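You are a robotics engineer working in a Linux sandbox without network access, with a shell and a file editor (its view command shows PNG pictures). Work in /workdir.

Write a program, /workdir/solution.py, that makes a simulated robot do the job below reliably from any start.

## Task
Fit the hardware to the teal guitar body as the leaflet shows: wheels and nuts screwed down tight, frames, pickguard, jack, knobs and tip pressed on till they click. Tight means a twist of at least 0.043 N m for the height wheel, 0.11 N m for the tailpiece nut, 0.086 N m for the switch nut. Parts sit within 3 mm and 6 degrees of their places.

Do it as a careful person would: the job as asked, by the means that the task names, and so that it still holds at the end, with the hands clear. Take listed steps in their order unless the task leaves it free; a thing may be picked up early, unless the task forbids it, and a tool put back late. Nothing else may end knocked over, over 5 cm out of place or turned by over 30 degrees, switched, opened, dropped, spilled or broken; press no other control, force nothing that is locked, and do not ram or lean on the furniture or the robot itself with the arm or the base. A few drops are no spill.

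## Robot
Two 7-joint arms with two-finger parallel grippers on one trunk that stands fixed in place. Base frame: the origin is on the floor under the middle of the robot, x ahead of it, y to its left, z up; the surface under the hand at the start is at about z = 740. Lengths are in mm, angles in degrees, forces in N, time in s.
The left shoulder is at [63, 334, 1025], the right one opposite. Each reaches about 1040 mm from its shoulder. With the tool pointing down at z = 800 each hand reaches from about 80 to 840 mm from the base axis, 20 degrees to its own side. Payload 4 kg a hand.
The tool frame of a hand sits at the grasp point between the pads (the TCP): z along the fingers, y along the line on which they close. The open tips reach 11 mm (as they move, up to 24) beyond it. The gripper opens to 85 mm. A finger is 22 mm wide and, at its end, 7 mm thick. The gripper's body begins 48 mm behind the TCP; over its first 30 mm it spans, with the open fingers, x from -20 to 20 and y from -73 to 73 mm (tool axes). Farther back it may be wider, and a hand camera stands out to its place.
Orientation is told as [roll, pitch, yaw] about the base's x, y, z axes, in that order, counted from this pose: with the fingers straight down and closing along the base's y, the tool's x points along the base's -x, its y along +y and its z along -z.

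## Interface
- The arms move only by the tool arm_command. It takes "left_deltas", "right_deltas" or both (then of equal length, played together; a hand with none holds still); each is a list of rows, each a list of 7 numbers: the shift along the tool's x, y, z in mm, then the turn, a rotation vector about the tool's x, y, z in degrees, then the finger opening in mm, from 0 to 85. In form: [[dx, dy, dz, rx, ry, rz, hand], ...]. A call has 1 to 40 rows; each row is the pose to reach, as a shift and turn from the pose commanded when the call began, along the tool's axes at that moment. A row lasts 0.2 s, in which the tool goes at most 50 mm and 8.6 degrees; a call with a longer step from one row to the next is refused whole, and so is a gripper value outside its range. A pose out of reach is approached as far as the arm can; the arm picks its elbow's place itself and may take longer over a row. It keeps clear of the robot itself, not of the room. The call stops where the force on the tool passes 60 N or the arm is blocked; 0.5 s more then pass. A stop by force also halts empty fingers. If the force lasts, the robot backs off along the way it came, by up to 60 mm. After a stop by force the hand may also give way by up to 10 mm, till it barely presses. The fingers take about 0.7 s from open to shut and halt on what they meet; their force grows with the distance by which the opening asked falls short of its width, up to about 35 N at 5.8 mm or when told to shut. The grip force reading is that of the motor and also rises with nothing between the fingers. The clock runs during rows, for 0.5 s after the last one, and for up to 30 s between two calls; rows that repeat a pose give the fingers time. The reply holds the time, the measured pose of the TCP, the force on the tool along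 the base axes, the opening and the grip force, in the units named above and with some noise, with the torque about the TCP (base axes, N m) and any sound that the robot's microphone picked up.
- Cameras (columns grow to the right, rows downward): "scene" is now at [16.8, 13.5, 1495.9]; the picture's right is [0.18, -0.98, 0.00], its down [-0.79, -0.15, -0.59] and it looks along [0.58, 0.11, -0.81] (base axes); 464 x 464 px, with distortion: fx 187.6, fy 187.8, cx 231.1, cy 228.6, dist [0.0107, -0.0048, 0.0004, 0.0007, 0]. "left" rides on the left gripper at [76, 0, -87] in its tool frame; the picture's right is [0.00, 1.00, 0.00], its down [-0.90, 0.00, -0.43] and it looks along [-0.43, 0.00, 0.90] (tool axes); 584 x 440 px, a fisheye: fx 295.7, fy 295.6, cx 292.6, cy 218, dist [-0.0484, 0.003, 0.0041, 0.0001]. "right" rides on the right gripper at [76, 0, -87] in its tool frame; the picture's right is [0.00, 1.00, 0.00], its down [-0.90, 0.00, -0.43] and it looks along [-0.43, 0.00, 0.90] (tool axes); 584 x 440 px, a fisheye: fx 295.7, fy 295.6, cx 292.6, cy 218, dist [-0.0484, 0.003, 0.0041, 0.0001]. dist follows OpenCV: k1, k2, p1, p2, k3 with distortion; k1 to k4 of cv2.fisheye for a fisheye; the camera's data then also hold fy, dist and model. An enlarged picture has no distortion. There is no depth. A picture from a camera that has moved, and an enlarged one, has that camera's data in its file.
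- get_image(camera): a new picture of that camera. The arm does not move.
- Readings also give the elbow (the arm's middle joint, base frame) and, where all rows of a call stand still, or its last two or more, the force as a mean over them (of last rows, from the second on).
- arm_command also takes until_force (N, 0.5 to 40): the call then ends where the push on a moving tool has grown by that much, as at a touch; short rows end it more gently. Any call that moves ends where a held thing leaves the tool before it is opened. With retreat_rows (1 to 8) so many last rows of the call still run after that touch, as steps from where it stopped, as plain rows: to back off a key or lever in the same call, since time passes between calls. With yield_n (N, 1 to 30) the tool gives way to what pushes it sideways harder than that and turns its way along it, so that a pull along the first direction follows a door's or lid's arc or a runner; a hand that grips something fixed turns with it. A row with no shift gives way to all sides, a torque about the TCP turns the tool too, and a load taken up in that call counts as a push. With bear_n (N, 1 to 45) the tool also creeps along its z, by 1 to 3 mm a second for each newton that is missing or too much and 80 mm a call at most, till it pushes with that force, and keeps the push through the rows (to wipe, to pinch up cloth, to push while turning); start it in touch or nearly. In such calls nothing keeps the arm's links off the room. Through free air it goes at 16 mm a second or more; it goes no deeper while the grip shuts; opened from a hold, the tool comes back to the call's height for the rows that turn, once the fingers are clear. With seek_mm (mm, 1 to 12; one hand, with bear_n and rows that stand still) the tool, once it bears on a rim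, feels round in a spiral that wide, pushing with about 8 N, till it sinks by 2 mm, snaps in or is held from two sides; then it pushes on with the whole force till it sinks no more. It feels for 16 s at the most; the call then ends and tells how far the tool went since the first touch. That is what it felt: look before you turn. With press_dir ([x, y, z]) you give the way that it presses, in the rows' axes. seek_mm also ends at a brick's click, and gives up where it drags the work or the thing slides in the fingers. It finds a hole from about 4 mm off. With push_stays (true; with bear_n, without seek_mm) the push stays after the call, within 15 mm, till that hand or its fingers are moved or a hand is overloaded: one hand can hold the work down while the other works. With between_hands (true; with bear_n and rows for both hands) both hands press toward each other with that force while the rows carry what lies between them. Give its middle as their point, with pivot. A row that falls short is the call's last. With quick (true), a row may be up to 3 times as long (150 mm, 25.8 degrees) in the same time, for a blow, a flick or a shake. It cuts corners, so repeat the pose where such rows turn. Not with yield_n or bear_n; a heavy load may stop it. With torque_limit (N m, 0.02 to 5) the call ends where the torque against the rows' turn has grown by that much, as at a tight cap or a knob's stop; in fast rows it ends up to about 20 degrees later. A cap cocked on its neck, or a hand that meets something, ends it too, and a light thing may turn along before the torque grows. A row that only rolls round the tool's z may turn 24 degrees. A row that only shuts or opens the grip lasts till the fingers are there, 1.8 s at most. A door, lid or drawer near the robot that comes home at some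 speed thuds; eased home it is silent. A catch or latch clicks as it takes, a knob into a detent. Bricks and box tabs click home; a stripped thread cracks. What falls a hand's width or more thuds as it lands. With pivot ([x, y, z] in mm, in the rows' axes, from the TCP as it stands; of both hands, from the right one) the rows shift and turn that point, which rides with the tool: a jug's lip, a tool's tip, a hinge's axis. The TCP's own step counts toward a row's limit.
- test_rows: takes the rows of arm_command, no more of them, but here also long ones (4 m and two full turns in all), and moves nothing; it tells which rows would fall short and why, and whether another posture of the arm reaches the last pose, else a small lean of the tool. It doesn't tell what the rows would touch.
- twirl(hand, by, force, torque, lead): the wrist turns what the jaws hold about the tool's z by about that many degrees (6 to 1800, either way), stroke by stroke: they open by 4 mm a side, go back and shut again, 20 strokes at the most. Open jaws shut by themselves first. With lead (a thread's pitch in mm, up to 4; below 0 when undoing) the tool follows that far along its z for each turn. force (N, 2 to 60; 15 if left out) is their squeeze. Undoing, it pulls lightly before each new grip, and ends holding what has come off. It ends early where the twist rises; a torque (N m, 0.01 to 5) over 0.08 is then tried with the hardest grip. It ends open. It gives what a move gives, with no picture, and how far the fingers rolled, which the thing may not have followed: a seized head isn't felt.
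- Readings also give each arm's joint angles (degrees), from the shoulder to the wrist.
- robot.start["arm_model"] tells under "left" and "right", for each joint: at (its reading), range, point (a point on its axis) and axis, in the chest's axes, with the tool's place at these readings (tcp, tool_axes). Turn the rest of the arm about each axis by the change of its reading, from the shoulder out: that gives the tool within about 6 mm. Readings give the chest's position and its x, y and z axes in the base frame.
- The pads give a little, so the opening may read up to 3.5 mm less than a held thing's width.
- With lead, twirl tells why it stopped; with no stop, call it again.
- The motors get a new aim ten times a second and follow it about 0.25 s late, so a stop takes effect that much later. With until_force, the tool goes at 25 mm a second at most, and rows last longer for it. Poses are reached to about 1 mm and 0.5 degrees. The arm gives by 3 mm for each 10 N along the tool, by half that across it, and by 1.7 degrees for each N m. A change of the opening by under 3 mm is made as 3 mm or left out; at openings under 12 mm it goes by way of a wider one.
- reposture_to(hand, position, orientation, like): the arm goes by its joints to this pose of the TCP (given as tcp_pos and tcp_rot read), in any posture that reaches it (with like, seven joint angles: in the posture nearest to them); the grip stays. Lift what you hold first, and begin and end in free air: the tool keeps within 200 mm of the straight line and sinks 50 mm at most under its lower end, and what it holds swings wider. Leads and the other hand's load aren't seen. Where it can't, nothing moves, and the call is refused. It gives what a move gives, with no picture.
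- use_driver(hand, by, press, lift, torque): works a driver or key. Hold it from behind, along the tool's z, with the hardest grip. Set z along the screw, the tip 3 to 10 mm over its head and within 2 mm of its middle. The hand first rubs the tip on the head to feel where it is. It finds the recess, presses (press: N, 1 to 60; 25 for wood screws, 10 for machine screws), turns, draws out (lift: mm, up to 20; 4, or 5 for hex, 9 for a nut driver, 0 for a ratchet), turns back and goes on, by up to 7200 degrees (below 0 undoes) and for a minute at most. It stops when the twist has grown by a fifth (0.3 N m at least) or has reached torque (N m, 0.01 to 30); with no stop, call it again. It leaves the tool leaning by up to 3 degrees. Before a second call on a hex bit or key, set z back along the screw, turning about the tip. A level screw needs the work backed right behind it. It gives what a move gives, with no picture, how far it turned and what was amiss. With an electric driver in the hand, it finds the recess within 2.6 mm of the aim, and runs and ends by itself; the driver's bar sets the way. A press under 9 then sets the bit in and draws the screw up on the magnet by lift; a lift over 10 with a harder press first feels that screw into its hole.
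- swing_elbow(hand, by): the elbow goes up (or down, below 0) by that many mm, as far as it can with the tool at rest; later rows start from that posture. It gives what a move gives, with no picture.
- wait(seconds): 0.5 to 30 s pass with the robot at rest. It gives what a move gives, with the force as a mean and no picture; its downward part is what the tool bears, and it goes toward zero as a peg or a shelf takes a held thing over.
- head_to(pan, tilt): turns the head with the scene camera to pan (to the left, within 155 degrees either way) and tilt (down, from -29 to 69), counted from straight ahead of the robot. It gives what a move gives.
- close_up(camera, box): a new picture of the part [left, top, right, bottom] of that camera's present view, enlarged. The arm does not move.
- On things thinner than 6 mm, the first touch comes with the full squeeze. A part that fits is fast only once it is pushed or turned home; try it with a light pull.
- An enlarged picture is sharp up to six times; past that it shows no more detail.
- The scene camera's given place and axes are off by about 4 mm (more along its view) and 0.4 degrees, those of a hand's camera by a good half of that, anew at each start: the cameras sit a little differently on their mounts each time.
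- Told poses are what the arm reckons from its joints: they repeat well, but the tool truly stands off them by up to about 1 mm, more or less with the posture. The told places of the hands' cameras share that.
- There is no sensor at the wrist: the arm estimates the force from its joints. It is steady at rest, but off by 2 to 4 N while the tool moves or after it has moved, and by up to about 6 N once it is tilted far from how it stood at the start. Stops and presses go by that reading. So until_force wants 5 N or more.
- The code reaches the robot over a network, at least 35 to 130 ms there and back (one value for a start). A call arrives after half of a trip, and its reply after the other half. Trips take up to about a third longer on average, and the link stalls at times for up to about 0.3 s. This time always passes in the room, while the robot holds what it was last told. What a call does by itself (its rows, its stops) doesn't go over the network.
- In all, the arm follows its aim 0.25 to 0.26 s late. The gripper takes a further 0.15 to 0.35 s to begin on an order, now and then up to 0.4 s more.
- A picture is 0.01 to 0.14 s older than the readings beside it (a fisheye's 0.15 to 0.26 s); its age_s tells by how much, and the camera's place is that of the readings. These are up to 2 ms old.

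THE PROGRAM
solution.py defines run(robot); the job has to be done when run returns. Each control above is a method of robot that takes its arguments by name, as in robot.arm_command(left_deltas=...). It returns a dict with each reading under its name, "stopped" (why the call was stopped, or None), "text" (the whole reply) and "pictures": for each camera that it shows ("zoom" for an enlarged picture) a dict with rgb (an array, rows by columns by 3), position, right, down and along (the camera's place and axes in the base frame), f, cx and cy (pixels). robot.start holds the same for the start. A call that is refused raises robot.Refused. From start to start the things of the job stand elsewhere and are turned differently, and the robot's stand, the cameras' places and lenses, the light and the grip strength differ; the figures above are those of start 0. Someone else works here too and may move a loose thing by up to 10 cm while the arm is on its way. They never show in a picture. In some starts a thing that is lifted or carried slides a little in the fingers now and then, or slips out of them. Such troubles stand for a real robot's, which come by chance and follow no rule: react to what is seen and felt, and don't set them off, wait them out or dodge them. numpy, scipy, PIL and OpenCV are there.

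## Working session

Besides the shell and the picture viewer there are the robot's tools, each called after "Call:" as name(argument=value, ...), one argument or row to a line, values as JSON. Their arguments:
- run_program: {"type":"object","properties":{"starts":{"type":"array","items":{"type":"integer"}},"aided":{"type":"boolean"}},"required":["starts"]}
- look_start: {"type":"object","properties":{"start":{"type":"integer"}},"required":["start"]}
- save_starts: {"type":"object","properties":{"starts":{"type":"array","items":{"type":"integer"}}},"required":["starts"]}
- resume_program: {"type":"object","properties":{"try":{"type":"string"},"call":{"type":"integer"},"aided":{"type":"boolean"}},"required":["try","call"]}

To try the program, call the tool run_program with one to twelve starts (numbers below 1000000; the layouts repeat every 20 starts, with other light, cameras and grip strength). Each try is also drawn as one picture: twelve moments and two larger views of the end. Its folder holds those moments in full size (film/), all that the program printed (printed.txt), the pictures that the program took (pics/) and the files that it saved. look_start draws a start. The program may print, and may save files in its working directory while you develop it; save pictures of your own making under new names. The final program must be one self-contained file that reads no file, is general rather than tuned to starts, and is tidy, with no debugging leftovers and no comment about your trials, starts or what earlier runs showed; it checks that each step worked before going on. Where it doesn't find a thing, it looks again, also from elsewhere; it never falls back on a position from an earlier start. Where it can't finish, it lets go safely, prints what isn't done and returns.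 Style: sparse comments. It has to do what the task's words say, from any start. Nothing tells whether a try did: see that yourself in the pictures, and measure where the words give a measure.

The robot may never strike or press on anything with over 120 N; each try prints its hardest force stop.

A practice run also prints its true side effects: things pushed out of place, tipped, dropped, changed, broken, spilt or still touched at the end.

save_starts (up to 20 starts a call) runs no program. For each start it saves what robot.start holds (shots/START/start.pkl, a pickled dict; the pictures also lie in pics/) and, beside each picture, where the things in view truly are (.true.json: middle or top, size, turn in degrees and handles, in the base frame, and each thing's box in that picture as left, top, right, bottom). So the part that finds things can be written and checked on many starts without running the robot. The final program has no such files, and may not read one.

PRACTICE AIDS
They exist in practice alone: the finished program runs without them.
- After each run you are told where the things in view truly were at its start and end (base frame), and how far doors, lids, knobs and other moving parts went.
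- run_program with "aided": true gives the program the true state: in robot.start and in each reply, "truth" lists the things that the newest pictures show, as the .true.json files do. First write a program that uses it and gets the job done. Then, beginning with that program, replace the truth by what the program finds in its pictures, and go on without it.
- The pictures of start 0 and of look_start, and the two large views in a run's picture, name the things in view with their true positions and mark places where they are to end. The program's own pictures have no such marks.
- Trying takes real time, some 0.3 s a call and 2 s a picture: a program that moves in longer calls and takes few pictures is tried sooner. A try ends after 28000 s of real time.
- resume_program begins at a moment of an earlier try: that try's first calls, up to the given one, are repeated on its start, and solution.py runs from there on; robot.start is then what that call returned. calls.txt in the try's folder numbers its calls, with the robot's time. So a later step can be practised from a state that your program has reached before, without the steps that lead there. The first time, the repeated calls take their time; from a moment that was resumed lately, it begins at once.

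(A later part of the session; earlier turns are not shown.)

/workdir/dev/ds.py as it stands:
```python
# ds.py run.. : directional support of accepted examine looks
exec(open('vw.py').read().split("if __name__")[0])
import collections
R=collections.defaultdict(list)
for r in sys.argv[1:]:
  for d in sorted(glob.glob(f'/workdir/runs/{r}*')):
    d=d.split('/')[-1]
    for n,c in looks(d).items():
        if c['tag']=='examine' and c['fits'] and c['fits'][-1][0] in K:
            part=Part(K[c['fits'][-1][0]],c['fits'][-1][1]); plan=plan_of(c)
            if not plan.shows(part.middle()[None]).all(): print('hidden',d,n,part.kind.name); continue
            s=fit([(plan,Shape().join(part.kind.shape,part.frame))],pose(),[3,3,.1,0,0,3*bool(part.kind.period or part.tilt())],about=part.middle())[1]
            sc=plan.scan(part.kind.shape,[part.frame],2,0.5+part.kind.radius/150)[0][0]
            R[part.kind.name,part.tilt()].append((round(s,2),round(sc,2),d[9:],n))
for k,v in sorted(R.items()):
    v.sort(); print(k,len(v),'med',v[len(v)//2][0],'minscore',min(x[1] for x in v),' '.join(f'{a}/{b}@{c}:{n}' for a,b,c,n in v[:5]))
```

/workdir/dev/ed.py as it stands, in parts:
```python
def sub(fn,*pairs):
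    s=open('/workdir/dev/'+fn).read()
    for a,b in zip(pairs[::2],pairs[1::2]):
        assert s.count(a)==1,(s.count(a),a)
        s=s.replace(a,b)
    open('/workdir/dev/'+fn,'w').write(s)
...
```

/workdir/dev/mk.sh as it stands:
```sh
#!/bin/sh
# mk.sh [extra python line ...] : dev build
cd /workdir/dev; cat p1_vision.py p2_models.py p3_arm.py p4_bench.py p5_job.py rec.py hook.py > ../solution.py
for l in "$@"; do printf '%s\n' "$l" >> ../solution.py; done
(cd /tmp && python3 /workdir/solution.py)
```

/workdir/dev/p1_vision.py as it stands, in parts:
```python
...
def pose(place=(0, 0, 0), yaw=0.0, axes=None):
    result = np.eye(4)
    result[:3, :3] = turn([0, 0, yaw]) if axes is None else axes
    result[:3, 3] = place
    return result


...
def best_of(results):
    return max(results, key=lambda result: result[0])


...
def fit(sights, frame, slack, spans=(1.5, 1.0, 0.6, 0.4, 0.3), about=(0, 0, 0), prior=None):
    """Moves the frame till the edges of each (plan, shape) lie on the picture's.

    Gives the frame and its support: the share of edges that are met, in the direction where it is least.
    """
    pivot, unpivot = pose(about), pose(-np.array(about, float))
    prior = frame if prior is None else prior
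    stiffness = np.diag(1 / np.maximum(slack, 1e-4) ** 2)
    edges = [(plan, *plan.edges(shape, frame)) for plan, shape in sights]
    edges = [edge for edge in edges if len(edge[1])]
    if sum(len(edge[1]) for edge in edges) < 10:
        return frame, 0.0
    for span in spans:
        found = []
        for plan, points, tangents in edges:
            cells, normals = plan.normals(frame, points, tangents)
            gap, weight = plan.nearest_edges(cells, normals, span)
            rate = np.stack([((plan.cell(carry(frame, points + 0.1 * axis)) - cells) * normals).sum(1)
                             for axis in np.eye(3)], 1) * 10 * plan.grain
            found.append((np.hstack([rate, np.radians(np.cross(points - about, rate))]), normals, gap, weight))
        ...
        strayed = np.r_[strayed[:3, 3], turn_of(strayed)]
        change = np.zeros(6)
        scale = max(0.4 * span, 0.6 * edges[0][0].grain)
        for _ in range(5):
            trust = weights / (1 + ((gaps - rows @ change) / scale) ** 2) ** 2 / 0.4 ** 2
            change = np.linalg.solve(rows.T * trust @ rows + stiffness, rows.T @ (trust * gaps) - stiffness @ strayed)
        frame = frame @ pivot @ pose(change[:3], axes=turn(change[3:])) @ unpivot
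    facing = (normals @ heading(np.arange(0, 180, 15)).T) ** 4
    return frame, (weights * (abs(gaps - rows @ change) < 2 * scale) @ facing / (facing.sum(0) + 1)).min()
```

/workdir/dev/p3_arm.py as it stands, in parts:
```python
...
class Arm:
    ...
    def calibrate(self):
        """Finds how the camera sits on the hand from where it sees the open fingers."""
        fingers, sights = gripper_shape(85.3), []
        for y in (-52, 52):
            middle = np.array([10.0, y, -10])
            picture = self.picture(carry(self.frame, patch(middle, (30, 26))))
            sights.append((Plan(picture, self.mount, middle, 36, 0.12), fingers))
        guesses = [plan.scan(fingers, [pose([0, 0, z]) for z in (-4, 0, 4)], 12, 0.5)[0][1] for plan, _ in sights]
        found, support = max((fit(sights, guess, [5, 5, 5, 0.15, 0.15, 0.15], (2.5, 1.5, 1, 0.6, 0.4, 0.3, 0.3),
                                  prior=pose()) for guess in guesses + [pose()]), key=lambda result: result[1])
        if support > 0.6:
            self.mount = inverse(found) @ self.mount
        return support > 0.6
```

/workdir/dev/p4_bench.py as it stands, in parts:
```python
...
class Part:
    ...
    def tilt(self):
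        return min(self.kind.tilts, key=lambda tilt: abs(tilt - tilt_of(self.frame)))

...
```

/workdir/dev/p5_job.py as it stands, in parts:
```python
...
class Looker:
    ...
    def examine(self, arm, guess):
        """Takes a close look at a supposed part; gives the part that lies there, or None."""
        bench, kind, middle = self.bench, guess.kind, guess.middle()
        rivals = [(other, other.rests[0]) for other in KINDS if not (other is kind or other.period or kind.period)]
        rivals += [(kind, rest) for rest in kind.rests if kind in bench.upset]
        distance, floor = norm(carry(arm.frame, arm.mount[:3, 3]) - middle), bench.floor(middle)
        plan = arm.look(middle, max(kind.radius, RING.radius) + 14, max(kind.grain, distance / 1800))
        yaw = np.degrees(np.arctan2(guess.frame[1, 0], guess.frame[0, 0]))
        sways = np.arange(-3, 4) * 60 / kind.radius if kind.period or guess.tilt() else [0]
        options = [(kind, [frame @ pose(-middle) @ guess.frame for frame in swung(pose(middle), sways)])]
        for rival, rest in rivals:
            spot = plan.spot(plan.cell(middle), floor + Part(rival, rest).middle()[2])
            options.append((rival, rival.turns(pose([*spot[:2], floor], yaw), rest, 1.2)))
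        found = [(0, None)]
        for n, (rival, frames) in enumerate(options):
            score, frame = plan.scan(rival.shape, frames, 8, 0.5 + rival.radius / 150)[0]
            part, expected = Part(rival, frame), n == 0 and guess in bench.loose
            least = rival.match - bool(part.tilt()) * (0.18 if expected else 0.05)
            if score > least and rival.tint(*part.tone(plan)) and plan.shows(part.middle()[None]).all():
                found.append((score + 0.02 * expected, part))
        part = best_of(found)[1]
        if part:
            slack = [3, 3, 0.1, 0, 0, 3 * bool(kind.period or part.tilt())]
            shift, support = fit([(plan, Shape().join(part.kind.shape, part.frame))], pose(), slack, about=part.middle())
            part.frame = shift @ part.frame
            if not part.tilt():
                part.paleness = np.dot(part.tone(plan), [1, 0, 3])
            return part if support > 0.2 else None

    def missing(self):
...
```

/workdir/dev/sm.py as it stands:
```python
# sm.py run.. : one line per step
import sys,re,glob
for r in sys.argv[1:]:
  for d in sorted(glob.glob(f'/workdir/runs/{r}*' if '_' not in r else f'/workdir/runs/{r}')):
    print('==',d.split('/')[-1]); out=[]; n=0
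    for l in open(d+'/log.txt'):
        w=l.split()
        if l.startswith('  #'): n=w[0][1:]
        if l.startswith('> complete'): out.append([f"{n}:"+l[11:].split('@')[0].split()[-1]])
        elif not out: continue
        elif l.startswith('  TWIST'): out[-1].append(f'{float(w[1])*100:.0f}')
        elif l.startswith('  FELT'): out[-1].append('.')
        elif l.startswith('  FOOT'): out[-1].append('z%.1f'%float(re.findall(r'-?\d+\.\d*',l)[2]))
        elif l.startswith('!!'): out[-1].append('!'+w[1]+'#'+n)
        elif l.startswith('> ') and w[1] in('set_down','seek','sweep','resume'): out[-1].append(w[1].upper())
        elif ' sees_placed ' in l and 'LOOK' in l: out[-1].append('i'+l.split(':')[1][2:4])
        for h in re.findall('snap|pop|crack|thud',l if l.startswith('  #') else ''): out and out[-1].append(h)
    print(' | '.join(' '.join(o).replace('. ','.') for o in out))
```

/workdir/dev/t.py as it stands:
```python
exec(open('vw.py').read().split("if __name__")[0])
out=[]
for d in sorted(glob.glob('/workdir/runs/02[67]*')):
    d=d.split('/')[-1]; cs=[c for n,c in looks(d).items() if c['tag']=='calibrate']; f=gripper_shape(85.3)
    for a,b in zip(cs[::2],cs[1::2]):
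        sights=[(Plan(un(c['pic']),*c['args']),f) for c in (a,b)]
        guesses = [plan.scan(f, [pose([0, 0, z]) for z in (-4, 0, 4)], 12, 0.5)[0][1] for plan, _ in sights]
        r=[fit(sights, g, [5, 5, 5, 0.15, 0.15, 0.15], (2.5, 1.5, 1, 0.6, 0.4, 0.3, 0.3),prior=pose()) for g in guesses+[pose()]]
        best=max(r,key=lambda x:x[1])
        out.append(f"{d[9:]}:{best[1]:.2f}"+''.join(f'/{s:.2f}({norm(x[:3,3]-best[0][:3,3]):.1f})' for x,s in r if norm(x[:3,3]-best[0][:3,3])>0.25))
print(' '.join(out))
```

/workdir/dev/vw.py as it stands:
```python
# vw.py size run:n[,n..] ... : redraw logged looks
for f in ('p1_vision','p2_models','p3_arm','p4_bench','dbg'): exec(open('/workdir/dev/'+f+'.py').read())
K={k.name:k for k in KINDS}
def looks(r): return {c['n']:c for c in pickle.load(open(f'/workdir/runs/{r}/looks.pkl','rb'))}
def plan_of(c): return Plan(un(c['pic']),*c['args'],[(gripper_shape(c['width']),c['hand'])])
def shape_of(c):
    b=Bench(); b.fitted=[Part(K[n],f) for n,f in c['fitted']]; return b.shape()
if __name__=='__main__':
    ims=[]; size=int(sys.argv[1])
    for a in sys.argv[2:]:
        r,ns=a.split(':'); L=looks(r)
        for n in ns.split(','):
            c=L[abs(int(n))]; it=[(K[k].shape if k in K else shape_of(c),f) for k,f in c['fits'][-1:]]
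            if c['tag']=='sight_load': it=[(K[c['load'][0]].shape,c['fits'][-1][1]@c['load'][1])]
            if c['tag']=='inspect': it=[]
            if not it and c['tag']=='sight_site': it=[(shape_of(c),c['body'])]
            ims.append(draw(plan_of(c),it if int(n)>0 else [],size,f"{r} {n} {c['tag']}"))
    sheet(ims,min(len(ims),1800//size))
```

```bash
cd /workdir/dev && cat > t2.py <<'E'
from ed import *
sub('p1_vision.py',
'''(weights * (abs(gaps - rows @ change) < 2 * scale) @ facing / (facing.sum(0) + 1)).min()''','''weights * (abs(gaps - rows @ change) < 2 * scale) @ facing / (facing.sum(0) + 1)''',
'''the share of edges that are met, in the direction where it is least.''','''the share of edges that are met, for each way that they face.''')
sub('p3_arm.py','''        found, support = max((fit(sights, guess, [5, 5, 5, 0.15, 0.15, 0.15], (2.5, 1.5, 1, 0.6, 0.4, 0.3, 0.3),
                                  prior=pose()) for guess in guesses + [pose()]), key=lambda result: result[1])
''','''        fits = [fit(sights, guess, [5, 5, 5, 0.15, 0.15, 0.15], (2.5, 1.5, 1, 0.6, 0.4, 0.3, 0.3), prior=pose())
                for guess in guesses + [pose()]]
        support, found = best_of((support.mean(), found) for found, support in fits)
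''')
sub('p5_job.py','''            return part if support > 0.2 else None
''','''            return part if guess in bench.loose or support.min() > (0.21 if part.tilt() else 0.1) else None
''')
E
python3 t2.py; sed -i 's/^        best=max/        r=[(a,b.mean()) for a,b in r]; best=max/' t.py; python3 t.py; ./mk.sh; python3 fake.py 0 104 2>&1 | tail -4 | cut -c1-300
```

```text
100:0.90 100:0.75/0.39(2.5) 101:0.89 101:0.85/0.51(3.8) 102:0.92/0.65(2.1) 102:0.95 103:0.90 103:0.85 104:0.90 104:0.48/0.48(4.6)/0.33(10.4) 104:0.92/0.47(3.1) 105:0.89 105:0.88 106:0.91 106:0.88 107:0.91/0.48(6.8) 107:0.92/0.53(3.9) 108:0.91/0.45(5.8) 108:0.91/0.55(6.7) 109:0.92/0.45(7.7) 109:0.85/0.59(2.2) 110:0.91 110:0.79/0.63(1.8) 111:0.92/0.83(0.3)/0.28(4.3) 111:0.91 112:0.91/0.44(2.0) 112:0.90/0.55(5.5) 117:0.93/0.67(1.6)/0.51(3.8) 117:0.91 4:0.90 4:0.90/0.42(4.9) 8:0.90 8:0.81/0.69(2.3)
   knob left dist 327 cost 22 tilt 6 w 19 along 0
     lay tilt 90 moved 45 z 749
     lay tilt 0 moved 60 z 740
104 16 sim 965 cpu 26
```

```bash
cd /workdir/dev && sed -i 's/support > 0.6/support > 0.7/' p3_arm.py && ./mk.sh
```

```text
(no output)
```

Call:
run_program(
  starts=[113,114,115,116,118,119,4,8,120,121,122,123],
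  aided=true,
)

```text
start 113: the program ran to its end; ended at 23 s after 9 calls; force stops 0; side effects: none; picture: runs/028_start113/film.png
truly, at the start (base frame, mm): cream pickup middle [399.0, -398.0, 753.0], turned -82.0 degrees; black pickup middle [379.0, -267.0, 753.0], turned -172.0 degrees; guitar bridge middle [545.0, 562.0, 747.0], turned -160.0 degrees; tailpiece middle [547.0, 366.0, 748.0], turned -146.0 degrees; control plate middle [659.0, 457.0, 753.0], turned -77.0 degrees; switch ring middle [654.0, -373.0, 753.0], turned -117.0 degrees; pickup frame middle [593.0, -226.0, 744.0], turned -96.0 degrees; pickup frame middle [475.0, -300.0, 744.0], turned 102.0 degrees; height wheel middle [727.0, 358.0, 744.0], turned 72.0 degrees; tailpiece nut middle [395.0, 618.0, 747.0], turned -79.0 degrees; height wheel middle [837.0, 446.0, 744.0], turned 173.0 degrees; tailpiece nut middle [478.0, 339.0, 747.0], turned -20.0 degrees; gold dome knob middle [493.0, 582.0, 749.0], turned -42.0 degrees; gold dome knob middle [536.0, 468.0, 749.0], turned -156.0 degrees; gold dome knob middle [363.0, 187.0, 749.0], turned 11.0 degrees; gold dome knob middle [415.0, 509.0, 749.0], turned 53.0 degrees
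truly, at the end (base frame, mm): cream pickup middle [399.0, -398.0, 753.0], turned -82.0 degrees; black pickup middle [379.0, -267.0, 753.0], turned -172.0 degrees; guitar bridge middle [545.0, 562.0, 747.0], turned -160.0 degrees; tailpiece middle [547.0, 366.0, 748.0], turned -146.0 degrees; control plate middle [659.0, 457.0, 753.0], turned -77.0 degrees; switch ring middle [654.0, -373.0, 753.0], turned -117.0 degrees; pickup frame middle [593.0, -226.0, 744.0], turned -96.0 degrees; pickup frame middle [475.0, -300.0, 744.0], turned 102.0 degrees; height wheel middle [727.0, 358.0, 744.0], turned 72.0 degrees; tailpiece nut middle [395.0, 618.0, 747.0], turned -79.0 degrees; height wheel middle [837.0, 446.0, 744.0], turned 173.0 degrees; tailpiece nut middle [478.0, 339.0, 747.0], turned -20.0 degrees; gold dome knob middle [493.0, 582.0, 749.0], turned -42.0 degrees; gold dome knob middle [536.0, 468.0, 749.0], turned -156.0 degrees; gold dome knob middle [363.0, 187.0, 749.0], turned 11.0 degrees; gold dome knob middle [415.0, 509.0, 749.0], turned 53.0 degrees
FAILED

start 114: the program ran to its end; ended at 24 s after 9 calls; force stops 0; side effects: none; picture: runs/028_start114/film.png
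truly, at the start (base frame, mm): cream pickup middle [375.0, -354.0, 753.0], turned -83.0 degrees; black pickup middle [373.0, -428.0, 753.0], turned 171.0 degrees; guitar bridge middle [370.0, 338.0, 747.0], turned -124.0 degrees; tailpiece middle [507.0, 405.0, 748.0], turned -88.0 degrees; control plate middle [640.0, 310.0, 753.0], turned -79.0 degrees; switch ring middle [596.0, -484.0, 753.0], turned -81.0 degrees; pickup frame middle [476.0, -338.0, 744.0], turned -80.0 degrees; pickup frame middle [510.0, -437.0, 744.0], turned -78.0 degrees; height wheel middle [368.0, 247.0, 744.0], turned 37.0 degrees; tailpiece nut middle [725.0, 235.0, 747.0], turned -86.0 degrees; height wheel middle [465.0, 237.0, 744.0], turned 156.0 degrees; tailpiece nut middle [378.0, 410.0, 747.0], turned 74.0 degrees; gold dome knob middle [464.0, 454.0, 749.0], turned 108.0 degrees; gold dome knob middle [314.0, 59.0, 749.0], turned -84.0 degrees; gold dome knob middle [418.0, 447.0, 749.0], turned -69.0 degrees; gold dome knob middle [568.0, 353.0, 749.0], turned -171.0 degrees
truly, at the end (base frame, mm): cream pickup middle [375.0, -354.0, 753.0], turned -83.0 degrees; black pickup middle [373.0, -428.0, 753.0], turned 171.0 degrees; guitar bridge middle [370.0, 338.0, 747.0], turned -124.0 degrees; tailpiece middle [507.0, 405.0, 748.0], turned -88.0 degrees; control plate middle [640.0, 310.0, 753.0], turned -79.0 degrees; switch ring middle [596.0, -484.0, 753.0], turned -81.0 degrees; pickup frame middle [476.0, -338.0, 744.0], turned -80.0 degrees; pickup frame middle [510.0, -437.0, 744.0], turned -78.0 degrees; height wheel middle [368.0, 247.0, 744.0], turned 37.0 degrees; tailpiece nut middle [725.0, 235.0, 747.0], turned -86.0 degrees; height wheel middle [465.0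, 237.0, 744.0], turned 156.0 degrees; tailpiece nut middle [378.0, 410.0, 747.0], turned 74.0 degrees; gold dome knob middle [464.0, 454.0, 749.0], turned 108.0 degrees; gold dome knob middle [314.0, 59.0, 749.0], turned -84.0 degrees; gold dome knob middle [418.0, 447.0, 749.0], turned -69.0 degrees; gold dome knob middle [568.0, 353.0, 749.0], turned -171.0 degrees
FAILED

start 115: the program ran to its end; ended at 23 s after 9 calls; force stops 0; side effects: none; picture: runs/028_start115/film.png
truly, at the start (base frame, mm): cream pickup middle [438.0, -481.0, 753.0], turned -125.0 degrees; black pickup middle [447.0, -352.0, 753.0], turned -70.0 degrees; guitar bridge middle [373.0, 251.0, 747.0], turned -26.0 degrees; tailpiece middle [484.0, 316.0, 748.0], turned 163.0 degrees; control plate middle [697.0, 327.0, 753.0], turned -85.0 degrees; switch ring middle [689.0, -494.0, 753.0], turned -104.0 degrees; pickup frame middle [556.0, -418.0, 744.0], turned -87.0 degrees; pickup frame middle [841.0, -321.0, 744.0], turned 6.0 degrees; height wheel middle [543.0, 501.0, 744.0], turned 136.0 degrees; tailpiece nut middle [397.0, 388.0, 747.0], turned 82.0 degrees; height wheel middle [564.0, 246.0, 744.0], turned -138.0 degrees; tailpiece nut middle [583.0, 295.0, 747.0], turned -7.0 degrees; gold dome knob middle [362.0, 143.0, 749.0], turned 128.0 degrees; gold dome knob middle [490.0, 231.0, 749.0], turned -129.0 degrees; gold dome knob middle [493.0, 402.0, 749.0], turned -174.0 degrees; gold dome knob middle [421.0, 326.0, 749.0], turned -67.0 degrees
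truly, at the end (base frame, mm): cream pickup middle [438.0, -481.0, 753.0], turned -125.0 degrees; black pickup middle [447.0, -352.0, 753.0], turned -70.0 degrees; guitar bridge middle [373.0, 251.0, 747.0], turned -26.0 degrees; tailpiece middle [484.0, 316.0, 748.0], turned 163.0 degrees; control plate middle [697.0, 327.0, 753.0], turned -85.0 degrees; switch ring middle [689.0, -494.0, 753.0], turned -104.0 degrees; pickup frame middle [556.0, -418.0, 744.0], turned -87.0 degrees; pickup frame middle [841.0, -321.0, 744.0], turned 6.0 degrees; height wheel middle [543.0, 501.0, 744.0], turned 136.0 degrees; tailpiece nut middle [397.0, 388.0, 747.0], turned 82.0 degrees; height wheel middle [564.0, 246.0, 744.0], turned -138.0 degrees; tailpiece nut middle [583.0, 295.0, 747.0], turned -7.0 degrees; gold dome knob middle [362.0, 143.0, 749.0], turned 128.0 degrees; gold dome knob middle [490.0, 231.0, 749.0], turned -129.0 degrees; gold dome knob middle [493.0, 402.0, 749.0], turned -174.0 degrees; gold dome knob middle [421.0, 326.0, 749.0], turned -67.0 degrees
FAILED

start 116: the program ran to its end; ended at 23 s after 9 calls; force stops 0; side effects: none; picture: runs/028_start116/film.png
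truly, at the start (base frame, mm): cream pickup middle [456.0, -258.0, 753.0], turned 122.0 degrees; black pickup middle [436.0, -350.0, 753.0], turned -157.0 degrees; guitar bridge middle [411.0, 385.0, 747.0], turned 68.0 degrees; tailpiece middle [555.0, 541.0, 748.0], turned -94.0 degrees; control plate middle [647.0, 435.0, 753.0], turned -89.0 degrees; switch ring middle [759.0, -375.0, 753.0], turned -82.0 degrees; pickup frame middle [553.0, -230.0, 744.0], turned -93.0 degrees; pickup frame middle [543.0, -352.0, 744.0], turned 93.0 degrees; height wheel middle [460.0, 336.0, 744.0], turned 80.0 degrees; tailpiece nut middle [802.0, 345.0, 747.0], turned -38.0 degrees; height wheel middle [738.0, 368.0, 744.0], turned 16.0 degrees; tailpiece nut middle [694.0, 331.0, 747.0], turned -168.0 degrees; gold dome knob middle [742.0, 156.0, 749.0], turned 10.0 degrees; gold dome knob middle [541.0, 327.0, 749.0], turned 165.0 degrees; gold dome knob middle [446.0, 531.0, 749.0], turned -105.0 degrees; gold dome knob middle [591.0, 466.0, 749.0], turned -112.0 degrees
truly, at the end (base frame, mm): cream pickup middle [456.0, -258.0, 753.0], turned 122.0 degrees; black pickup middle [436.0, -350.0, 753.0], turned -157.0 degrees; guitar bridge middle [411.0, 385.0, 747.0], turned 68.0 degrees; tailpiece middle [555.0, 541.0, 748.0], turned -94.0 degrees; control plate middle [647.0, 435.0, 753.0], turned -89.0 degrees; switch ring middle [759.0, -375.0, 753.0], turned -82.0 degrees; pickup frame middle [553.0, -230.0, 744.0], turned -93.0 degrees; pickup frame middle [543.0, -352.0, 744.0], turned 93.0 degrees; height wheel middle [460.0, 336.0, 744.0], turned 80.0 degrees; tailpiece nut middle [802.0, 345.0, 747.0], turned -38.0 degrees; height wheel middle [738.0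, 368.0, 744.0], turned 16.0 degrees; tailpiece nut middle [694.0, 331.0, 747.0], turned -168.0 degrees; gold dome knob middle [742.0, 156.0, 749.0], turned 10.0 degrees; gold dome knob middle [541.0, 327.0, 749.0], turned 165.0 degrees; gold dome knob middle [446.0, 531.0, 749.0], turned -105.0 degrees; gold dome knob middle [591.0, 466.0, 749.0], turned -112.0 degrees
FAILED

start 118: the program ran to its end; ended at 31 s after 10 calls; force stops 0; side effects: none; picture: runs/028_start118/film.png
truly, at the start (base frame, mm): cream pickup middle [388.0, -283.0, 753.0], turned 159.0 degrees; black pickup middle [467.0, -299.0, 753.0], turned 93.0 degrees; guitar bridge middle [424.0, 329.0, 747.0], turned -167.0 degrees; tailpiece middle [490.0, 392.0, 748.0], turned 10.0 degrees; control plate middle [669.0, 346.0, 753.0], turned -90.0 degrees; switch ring middle [547.0, -426.0, 753.0], turned -63.0 degrees; pickup frame middle [605.0, -311.0, 744.0], turned -91.0 degrees; pickup frame middle [852.0, -366.0, 744.0], turned -84.0 degrees; height wheel middle [396.0, 440.0, 744.0], turned -134.0 degrees; tailpiece nut middle [380.0, 326.0, 747.0], turned -113.0 degrees; height wheel middle [616.0, 335.0, 744.0], turned -132.0 degrees; tailpiece nut middle [722.0, 310.0, 747.0], turned 14.0 degrees; gold dome knob middle [575.0, 308.0, 749.0], turned 160.0 degrees; gold dome knob middle [416.0, 534.0, 749.0], turned 59.0 degrees; gold dome knob middle [464.0, 546.0, 749.0], turned -20.0 degrees; gold dome knob middle [459.0, 480.0, 749.0], turned 13.0 degrees
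truly, at the end (base frame, mm): cream pickup middle [388.0, -283.0, 753.0], turned 159.0 degrees; black pickup middle [467.0, -299.0, 753.0], turned 93.0 degrees; guitar bridge middle [424.0, 329.0, 747.0], turned -167.0 degrees; tailpiece middle [490.0, 392.0, 748.0], turned 10.0 degrees; control plate middle [669.0, 346.0, 753.0], turned -90.0 degrees; switch ring middle [547.0, -426.0, 753.0], turned -63.0 degrees; pickup frame middle [605.0, -311.0, 744.0], turned -91.0 degrees; pickup frame middle [852.0, -366.0, 744.0], turned -84.0 degrees; height wheel middle [396.0, 440.0, 744.0], turned -134.0 degrees; tailpiece nut middle [380.0, 326.0, 747.0], turned -113.0 degrees; height wheel middle [616.0, 335.0, 744.0], turned -132.0 degrees; tailpiece nut middle [722.0, 310.0, 747.0], turned 14.0 degrees; gold dome knob middle [575.0, 308.0, 749.0], turned 160.0 degrees; gold dome knob middle [416.0, 534.0, 749.0], turned 59.0 degrees; gold dome knob middle [464.0, 546.0, 749.0], turned -20.0 degrees; gold dome knob middle [459.0, 480.0, 749.0], turned 13.0 degrees
FAILED

start 119: the program ran to its end; ended at 15 s after 7 calls; force stops 0; side effects: none; picture: runs/028_start119/film.png
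truly, at the start (base frame, mm): cream pickup middle [409.0, -125.0, 753.0], turned 111.0 degrees; black pickup middle [453.0, -228.0, 753.0], turned 118.0 degrees; guitar bridge middle [494.0, 461.0, 747.0], turned 2.0 degrees; tailpiece middle [546.0, 448.0, 748.0], turned -180.0 degrees; control plate middle [650.0, 541.0, 753.0], turned -89.0 degrees; switch ring middle [635.0, -291.0, 753.0], turned -64.0 degrees; pickup frame middle [579.0, -121.0, 744.0], turned 51.0 degrees; pickup frame middle [758.0, -263.0, 744.0], turned -154.0 degrees; height wheel middle [507.0, 568.0, 744.0], turned -137.0 degrees; tailpiece nut middle [545.0, 629.0, 747.0], turned -1.0 degrees; height wheel middle [707.0, 445.0, 744.0], turned 110.0 degrees; tailpiece nut middle [619.0, 424.0, 747.0], turned -20.0 degrees; gold dome knob middle [465.0, 572.0, 749.0], turned 141.0 degrees; gold dome knob middle [389.0, 462.0, 749.0], turned 15.0 degrees; gold dome knob middle [456.0, 638.0, 749.0], turned -61.0 degrees; gold dome knob middle [455.0, 506.0, 749.0], turned -152.0 degrees
truly, at the end (base frame, mm): cream pickup middle [409.0, -125.0, 753.0], turned 111.0 degrees; black pickup middle [453.0, -228.0, 753.0], turned 118.0 degrees; guitar bridge middle [494.0, 461.0, 747.0], turned 2.0 degrees; tailpiece middle [546.0, 448.0, 748.0], turned -180.0 degrees; control plate middle [650.0, 541.0, 753.0], turned -89.0 degrees; switch ring middle [635.0, -291.0, 753.0], turned -64.0 degrees; pickup frame middle [579.0, -121.0, 744.0], turned 51.0 degrees; pickup frame middle [758.0, -263.0, 744.0], turned -154.0 degrees; height wheel middle [507.0, 568.0, 744.0], turned -137.0 degrees; tailpiece nut middle [545.0, 629.0, 747.0], turned -1.0 degrees; height wheel middle [707.0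, 445.0, 744.0], turned 110.0 degrees; tailpiece nut middle [619.0, 424.0, 747.0], turned -20.0 degrees; gold dome knob middle [465.0, 572.0, 749.0], turned 141.0 degrees; gold dome knob middle [389.0, 462.0, 749.0], turned 15.0 degrees; gold dome knob middle [456.0, 638.0, 749.0], turned -61.0 degrees; gold dome knob middle [455.0, 506.0, 749.0], turned -152.0 degrees
FAILED

start 4: the program ran to its end; ended at 24 s after 9 calls; force stops 0; side effects: none; picture: runs/028_start4/film.png
truly, at the start (base frame, mm): cream pickup middle [534.0, -241.0, 753.0], turned -105.0 degrees; black pickup middle [352.0, -306.0, 753.0], turned -90.0 degrees; guitar bridge middle [756.0, 437.0, 747.0], turned -98.0 degrees; tailpiece middle [514.0, 571.0, 748.0], turned 143.0 degrees; control plate middle [616.0, 451.0, 753.0], turned -92.0 degrees; switch ring middle [667.0, -321.0, 753.0], turned -68.0 degrees; pickup frame middle [399.0, -214.0, 744.0], turned 123.0 degrees; pickup frame middle [821.0, -224.0, 744.0], turned -73.0 degrees; height wheel middle [717.0, 386.0, 744.0], turned -73.0 degrees; tailpiece nut middle [347.0, 629.0, 747.0], turned 163.0 degrees; height wheel middle [541.0, 425.0, 744.0], turned -157.0 degrees; tailpiece nut middle [519.0, 487.0, 747.0], turned 101.0 degrees; gold dome knob middle [396.0, 487.0, 749.0], turned 138.0 degrees; gold dome knob middle [422.0, 578.0, 749.0], turned -155.0 degrees; gold dome knob middle [459.0, 404.0, 749.0], turned 133.0 degrees; gold dome knob middle [367.0, 440.0, 749.0], turned 96.0 degrees
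truly, at the end (base frame, mm): cream pickup middle [534.0, -241.0, 753.0], turned -105.0 degrees; black pickup middle [352.0, -306.0, 753.0], turned -90.0 degrees; guitar bridge middle [756.0, 437.0, 747.0], turned -98.0 degrees; tailpiece middle [514.0, 571.0, 748.0], turned 143.0 degrees; control plate middle [616.0, 451.0, 753.0], turned -92.0 degrees; switch ring middle [667.0, -321.0, 753.0], turned -68.0 degrees; pickup frame middle [399.0, -214.0, 744.0], turned 123.0 degrees; pickup frame middle [821.0, -224.0, 744.0], turned -73.0 degrees; height wheel middle [717.0, 386.0, 744.0], turned -73.0 degrees; tailpiece nut middle [347.0, 629.0, 747.0], turned 163.0 degrees; height wheel middle [541.0, 425.0, 744.0], turned -157.0 degrees; tailpiece nut middle [519.0, 487.0, 747.0], turned 101.0 degrees; gold dome knob middle [396.0, 487.0, 749.0], turned 138.0 degrees; gold dome knob middle [422.0, 578.0, 749.0], turned -155.0 degrees; gold dome knob middle [459.0, 404.0, 749.0], turned 133.0 degrees; gold dome knob middle [367.0, 440.0, 749.0], turned 96.0 degrees
FAILED

start 8: the program ran to its end; ended at 23 s after 9 calls; force stops 0; side effects: none; picture: runs/028_start8/film.png
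truly, at the start (base frame, mm): cream pickup middle [465.0, -269.0, 753.0], turned -175.0 degrees; black pickup middle [399.0, -387.0, 753.0], turned -114.0 degrees; guitar bridge middle [686.0, 513.0, 747.0], turned -126.0 degrees; tailpiece middle [506.0, 328.0, 748.0], turned 0.0 degrees; control plate middle [778.0, 293.0, 753.0], turned -94.0 degrees; switch ring middle [742.0, -410.0, 753.0], turned -65.0 degrees; pickup frame middle [553.0, -289.0, 744.0], turned -92.0 degrees; pickup frame middle [516.0, -387.0, 744.0], turned -87.0 degrees; height wheel middle [580.0, 360.0, 744.0], turned -113.0 degrees; tailpiece nut middle [498.0, 500.0, 747.0], turned -36.0 degrees; height wheel middle [409.0, 576.0, 744.0], turned -171.0 degrees; tailpiece nut middle [429.0, 400.0, 747.0], turned -179.0 degrees; gold dome knob middle [480.0, 428.0, 749.0], turned -90.0 degrees; gold dome knob middle [445.0, 315.0, 749.0], turned 175.0 degrees; gold dome knob middle [597.0, 405.0, 749.0], turned -109.0 degrees; gold dome knob middle [374.0, 283.0, 749.0], turned -149.0 degrees
truly, at the end (base frame, mm): cream pickup middle [465.0, -269.0, 753.0], turned -175.0 degrees; black pickup middle [399.0, -387.0, 753.0], turned -114.0 degrees; guitar bridge middle [686.0, 513.0, 747.0], turned -126.0 degrees; tailpiece middle [506.0, 328.0, 748.0], turned 0.0 degrees; control plate middle [778.0, 293.0, 753.0], turned -94.0 degrees; switch ring middle [742.0, -410.0, 753.0], turned -65.0 degrees; pickup frame middle [553.0, -289.0, 744.0], turned -92.0 degrees; pickup frame middle [516.0, -387.0, 744.0], turned -87.0 degrees; height wheel middle [580.0, 360.0, 744.0], turned -113.0 degrees; tailpiece nut middle [498.0, 500.0, 747.0], turned -36.0 degrees; height wheel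 middle [409.0, 576.0, 744.0], turned -171.0 degrees; tailpiece nut middle [429.0, 400.0, 747.0], turned -179.0 degrees; gold dome knob middle [480.0, 428.0, 749.0], turned -90.0 degrees; gold dome knob middle [445.0, 315.0, 749.0], turned 175.0 degrees; gold dome knob middle [597.0, 405.0, 749.0], turned -109.0 degrees; gold dome knob middle [374.0, 283.0, 749.0], turned -149.0 degrees
FAILED

start 120: the program ran to its end; ended at 15 s after 7 calls; force stops 0; side effects: none; picture: runs/028_start120/film.png
truly, at the start (base frame, mm): cream pickup middle [462.0, -229.0, 753.0], turned -96.0 degrees; black pickup middle [444.0, -316.0, 753.0], turned -84.0 degrees; guitar bridge middle [613.0, 358.0, 747.0], turned -91.0 degrees; tailpiece middle [621.0, 493.0, 748.0], turned 108.0 degrees; control plate middle [723.0, 450.0, 753.0], turned -79.0 degrees; switch ring middle [721.0, -400.0, 753.0], turned -97.0 degrees; pickup frame middle [642.0, -227.0, 744.0], turned -104.0 degrees; pickup frame middle [647.0, -310.0, 744.0], turned -99.0 degrees; height wheel middle [505.0, 376.0, 744.0], turned 58.0 degrees; tailpiece nut middle [435.0, 623.0, 747.0], turned -80.0 degrees; height wheel middle [765.0, 323.0, 744.0], turned 90.0 degrees; tailpiece nut middle [576.0, 557.0, 747.0], turned -78.0 degrees; gold dome knob middle [441.0, 389.0, 749.0], turned 102.0 degrees; gold dome knob middle [491.0, 487.0, 749.0], turned 94.0 degrees; gold dome knob middle [527.0, 561.0, 749.0], turned 73.0 degrees; gold dome knob middle [541.0, 327.0, 749.0], turned 147.0 degrees
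truly, at the end (base frame, mm): cream pickup middle [462.0, -229.0, 753.0], turned -96.0 degrees; black pickup middle [444.0, -316.0, 753.0], turned -84.0 degrees; guitar bridge middle [613.0, 358.0, 747.0], turned -91.0 degrees; tailpiece middle [621.0, 493.0, 748.0], turned 108.0 degrees; control plate middle [723.0, 450.0, 753.0], turned -79.0 degrees; switch ring middle [721.0, -400.0, 753.0], turned -97.0 degrees; pickup frame middle [642.0, -227.0, 744.0], turned -104.0 degrees; pickup frame middle [647.0, -310.0, 744.0], turned -99.0 degrees; height wheel middle [505.0, 376.0, 744.0], turned 58.0 degrees; tailpiece nut middle [435.0, 623.0, 747.0], turned -80.0 degrees; height wheel middle [765.0, 323.0, 744.0], turned 90.0 degrees; tailpiece nut middle [576.0, 557.0, 747.0], turned -78.0 degrees; gold dome knob middle [441.0, 389.0, 749.0], turned 102.0 degrees; gold dome knob middle [491.0, 487.0, 749.0], turned 94.0 degrees; gold dome knob middle [527.0, 561.0, 749.0], turned 73.0 degrees; gold dome knob middle [541.0, 327.0, 749.0], turned 147.0 degrees
FAILED

start 121: the program ran to its end; ended at 16 s after 7 calls; force stops 0; side effects: none; picture: runs/028_start121/film.png
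truly, at the start (base frame, mm): cream pickup middle [382.0, -163.0, 753.0], turned 17.0 degrees; black pickup middle [422.0, -289.0, 753.0], turned 85.0 degrees; guitar bridge middle [398.0, 530.0, 747.0], turned 119.0 degrees; tailpiece middle [569.0, 462.0, 748.0], turned -4.0 degrees; control plate middle [641.0, 501.0, 753.0], turned -105.0 degrees; switch ring middle [765.0, -245.0, 753.0], turned -127.0 degrees; pickup frame middle [858.0, -148.0, 744.0], turned -109.0 degrees; pickup frame middle [553.0, -182.0, 744.0], turned -117.0 degrees; height wheel middle [384.0, 383.0, 744.0], turned -93.0 degrees; tailpiece nut middle [450.0, 612.0, 747.0], turned 21.0 degrees; height wheel middle [526.0, 458.0, 744.0], turned 136.0 degrees; tailpiece nut middle [446.0, 417.0, 747.0], turned -5.0 degrees; gold dome knob middle [352.0, 143.0, 749.0], turned 48.0 degrees; gold dome knob middle [738.0, 539.0, 749.0], turned -1.0 degrees; gold dome knob middle [508.0, 373.0, 749.0], turned -39.0 degrees; gold dome knob middle [496.0, 530.0, 749.0], turned -70.0 degrees
truly, at the end (base frame, mm): cream pickup middle [382.0, -163.0, 753.0], turned 17.0 degrees; black pickup middle [422.0, -289.0, 753.0], turned 85.0 degrees; guitar bridge middle [398.0, 530.0, 747.0], turned 119.0 degrees; tailpiece middle [569.0, 462.0, 748.0], turned -4.0 degrees; control plate middle [641.0, 501.0, 753.0], turned -105.0 degrees; switch ring middle [765.0, -245.0, 753.0], turned -127.0 degrees; pickup frame middle [858.0, -148.0, 744.0], turned -109.0 degrees; pickup frame middle [553.0, -182.0, 744.0], turned -117.0 degrees; height wheel middle [384.0, 383.0, 744.0], turned -93.0 degrees; tailpiece nut middle [450.0, 612.0, 747.0], turned 21.0 degrees; height wheel middle [526.0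, 458.0, 744.0], turned 136.0 degrees; tailpiece nut middle [446.0, 417.0, 747.0], turned -5.0 degrees; gold dome knob middle [352.0, 143.0, 749.0], turned 48.0 degrees; gold dome knob middle [738.0, 539.0, 749.0], turned -1.0 degrees; gold dome knob middle [508.0, 373.0, 749.0], turned -39.0 degrees; gold dome knob middle [496.0, 530.0, 749.0], turned -70.0 degrees
FAILED

start 122: the program ran to its end; ended at 15 s after 7 calls; force stops 0; side effects: none; picture: runs/028_start122/film.png
truly, at the start (base frame, mm): cream pickup middle [394.0, -153.0, 753.0], turned 103.0 degrees; black pickup middle [314.0, -163.0, 753.0], turned 163.0 degrees; guitar bridge middle [428.0, 664.0, 747.0], turned 69.0 degrees; tailpiece middle [454.0, 434.0, 748.0], turned -89.0 degrees; control plate middle [624.0, 504.0, 753.0], turned -79.0 degrees; switch ring middle [652.0, -287.0, 753.0], turned -58.0 degrees; pickup frame middle [542.0, -153.0, 744.0], turned 168.0 degrees; pickup frame middle [502.0, -285.0, 744.0], turned -168.0 degrees; height wheel middle [389.0, 532.0, 744.0], turned 175.0 degrees; tailpiece nut middle [827.0, 480.0, 747.0], turned -49.0 degrees; height wheel middle [332.0, 559.0, 744.0], turned -41.0 degrees; tailpiece nut middle [343.0, 494.0, 747.0], turned -35.0 degrees; gold dome knob middle [557.0, 632.0, 749.0], turned 133.0 degrees; gold dome knob middle [307.0, 333.0, 749.0], turned -11.0 degrees; gold dome knob middle [423.0, 479.0, 749.0], turned 112.0 degrees; gold dome knob middle [485.0, 593.0, 749.0], turned 31.0 degrees
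truly, at the end (base frame, mm): cream pickup middle [394.0, -153.0, 753.0], turned 103.0 degrees; black pickup middle [314.0, -163.0, 753.0], turned 163.0 degrees; guitar bridge middle [428.0, 664.0, 747.0], turned 69.0 degrees; tailpiece middle [454.0, 434.0, 748.0], turned -89.0 degrees; control plate middle [624.0, 504.0, 753.0], turned -79.0 degrees; switch ring middle [652.0, -287.0, 753.0], turned -58.0 degrees; pickup frame middle [542.0, -153.0, 744.0], turned 168.0 degrees; pickup frame middle [502.0, -285.0, 744.0], turned -168.0 degrees; height wheel middle [389.0, 532.0, 744.0], turned 175.0 degrees; tailpiece nut middle [827.0, 480.0, 747.0], turned -49.0 degrees; height wheel middle [332.0, 559.0, 744.0], turned -41.0 degrees; tailpiece nut middle [343.0, 494.0, 747.0], turned -35.0 degrees; gold dome knob middle [557.0, 632.0, 749.0], turned 133.0 degrees; gold dome knob middle [307.0, 333.0, 749.0], turned -11.0 degrees; gold dome knob middle [423.0, 479.0, 749.0], turned 112.0 degrees; gold dome knob middle [485.0, 593.0, 749.0], turned 31.0 degrees
FAILED

start 123: the program ran to its end; ended at 15 s after 7 calls; force stops 0; side effects: none; picture: runs/028_start123/film.png
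truly, at the start (base frame, mm): cream pickup middle [480.0, -395.0, 753.0], turned 135.0 degrees; black pickup middle [337.0, -293.0, 753.0], turned 63.0 degrees; guitar bridge middle [374.0, 490.0, 747.0], turned 69.0 degrees; tailpiece middle [418.0, 352.0, 748.0], turned 79.0 degrees; control plate middle [581.0, 397.0, 753.0], turned -93.0 degrees; switch ring middle [560.0, -380.0, 753.0], turned -78.0 degrees; pickup frame middle [461.0, -233.0, 744.0], turned -78.0 degrees; pickup frame middle [445.0, -315.0, 744.0], turned -96.0 degrees; height wheel middle [315.0, 572.0, 744.0], turned -128.0 degrees; tailpiece nut middle [514.0, 595.0, 747.0], turned -146.0 degrees; height wheel middle [258.0, 483.0, 744.0], turned -81.0 degrees; tailpiece nut middle [512.0, 341.0, 747.0], turned 155.0 degrees; gold dome knob middle [295.0, 334.0, 749.0], turned 122.0 degrees; gold dome knob middle [482.0, 539.0, 749.0], turned 152.0 degrees; gold dome knob middle [293.0, 619.0, 749.0], turned 76.0 degrees; gold dome knob middle [515.0, 424.0, 749.0], turned 103.0 degrees
truly, at the end (base frame, mm): cream pickup middle [480.0, -395.0, 753.0], turned 135.0 degrees; black pickup middle [337.0, -293.0, 753.0], turned 63.0 degrees; guitar bridge middle [374.0, 490.0, 747.0], turned 69.0 degrees; tailpiece middle [418.0, 352.0, 748.0], turned 79.0 degrees; control plate middle [581.0, 397.0, 753.0], turned -93.0 degrees; switch ring middle [560.0, -380.0, 753.0], turned -78.0 degrees; pickup frame middle [461.0, -233.0, 744.0], turned -78.0 degrees; pickup frame middle [445.0, -315.0, 744.0], turned -96.0 degrees; height wheel middle [315.0, 572.0, 744.0], turned -128.0 degrees; tailpiece nut middle [514.0, 595.0, 747.0], turned -146.0 degrees; height wheel middle [258.0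, 483.0, 744.0], turned -81.0 degrees; tailpiece nut middle [512.0, 341.0, 747.0], turned 155.0 degrees; gold dome knob middle [295.0, 334.0, 749.0], turned 122.0 degrees; gold dome knob middle [482.0, 539.0, 749.0], turned 152.0 degrees; gold dome knob middle [293.0, 619.0, 749.0], turned 76.0 degrees; gold dome knob middle [515.0, 424.0, 749.0], turned 103.0 degrees
FAILED
```

```bash
cd /workdir/dev && tail -8 ../runs/028_start120/log.txt | cut -c1-200
```

```text
    self.bench.body = fit([(plan, shape)], guess, [5, 5, 0, 0, 0, 3], (4, 2, 2))[0]
                      ~~~^^^^^^^^^^^^^^^^^^^^^^^^^^^^^^^^^^^^^^^^^^^^^^^^^^^^^^^
  File "solution.py", line 1607, in fit
    CUR['items'].append((sights[-1][1],r[0])); CUR['fits'].append((SH.get(id(sights[-1][1]),'other'),r[0])); CUR['notes']=[f'fit {r[1]:.2f}',rel(r[0])]
                                                                                                                                 ^^^^^^^^^^
TypeError: unsupported format string passed to numpy.ndarray.__format__

real 8.980175256729126 fitted 0 missing ['tailpiece', 'height wheel', 'bridge', 'tailpiece nut', 'pickup', 'pickguard', 'pickup frame', 'jack', 'control plate', 'knob', 'switch ring', 'switch nut', 's
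```

```bash
cd /workdir/dev && sed -i "s/f'fit {r\[1\]:.2f}'/f'fit {r[1].min():.2f}'/" hook.py && sed -i 's/        return frame, 0.0/        return frame, np.zeros(1)/' p1_vision.py && ./mk.sh "ONLY=[6,11]"
```

```text
(no output)
```

Call:
run_program(
  starts=[112],
  aided=true,
)

```text
start 112: the program ran to its end; ended at 206 s after 130 calls; force stops 0; side effects: none; picture: runs/029_start112/film.png
truly, at the start (base frame, mm): cream pickup middle [330.0, -315.0, 753.0], turned -153.0 degrees; black pickup middle [526.0, -194.0, 753.0], turned 118.0 degrees; guitar bridge middle [549.0, 411.0, 747.0], turned 13.0 degrees; tailpiece middle [439.0, 479.0, 748.0], turned 79.0 degrees; control plate middle [618.0, 499.0, 753.0], turned -89.0 degrees; switch ring middle [613.0, -342.0, 753.0], turned -121.0 degrees; pickup frame middle [784.0, -227.0, 744.0], turned 31.0 degrees; pickup frame middle [457.0, -292.0, 744.0], turned 0.0 degrees; height wheel middle [399.0, 381.0, 744.0], turned -70.0 degrees; tailpiece nut middle [344.0, 408.0, 747.0], turned 123.0 degrees; height wheel middle [348.0, 608.0, 744.0], turned -79.0 degrees; tailpiece nut middle [310.0, 657.0, 747.0], turned 164.0 degrees; gold dome knob middle [528.0, 534.0, 749.0], turned 77.0 degrees; gold dome knob middle [411.0, 556.0, 749.0], turned -33.0 degrees; gold dome knob middle [680.0, 555.0, 749.0], turned -88.0 degrees; gold dome knob middle [445.0, 407.0, 749.0], turned -131.0 degrees
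truly, at the end (base frame, mm): cream pickup middle [498.0, 82.0, 788.0], turned -90.0 degrees; black pickup middle [526.0, -194.0, 753.0], turned 118.0 degrees; guitar bridge middle [549.0, 411.0, 747.0], turned 13.0 degrees; tailpiece middle [439.0, 479.0, 748.0], turned 79.0 degrees; control plate middle [618.0, 499.0, 753.0], turned -89.0 degrees; switch ring middle [613.0, -342.0, 753.0], turned -121.0 degrees; pickup frame middle [784.0, -227.0, 744.0], turned 31.0 degrees; pickup frame middle [457.0, -292.0, 744.0], turned 0.0 degrees; height wheel middle [399.0, 381.0, 744.0], turned -70.0 degrees; tailpiece nut middle [344.0, 408.0, 747.0], turned 123.0 degrees; height wheel middle [348.0, 608.0, 744.0], turned -79.0 degrees; tailpiece nut middle [310.0, 657.0, 747.0], turned 164.0 degrees; gold dome knob middle [528.0, 534.0, 749.0], turned 77.0 degrees; gold dome knob middle [411.0, 556.0, 749.0], turned -33.0 degrees; gold dome knob middle [680.0, 555.0, 749.0], turned -88.0 degrees; gold dome knob middle [445.0, 407.0, 749.0], turned -131.0 degrees
```

```bash
cd /workdir/dev && python3 sm.py 029
```

```text
== 029_start112
78:pickup .z-12.0 i83 | 100:jack .z-4.2 snap i80
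```

```bash
cd /workdir/dev && ./mk.sh
```

```text
(no output)
```

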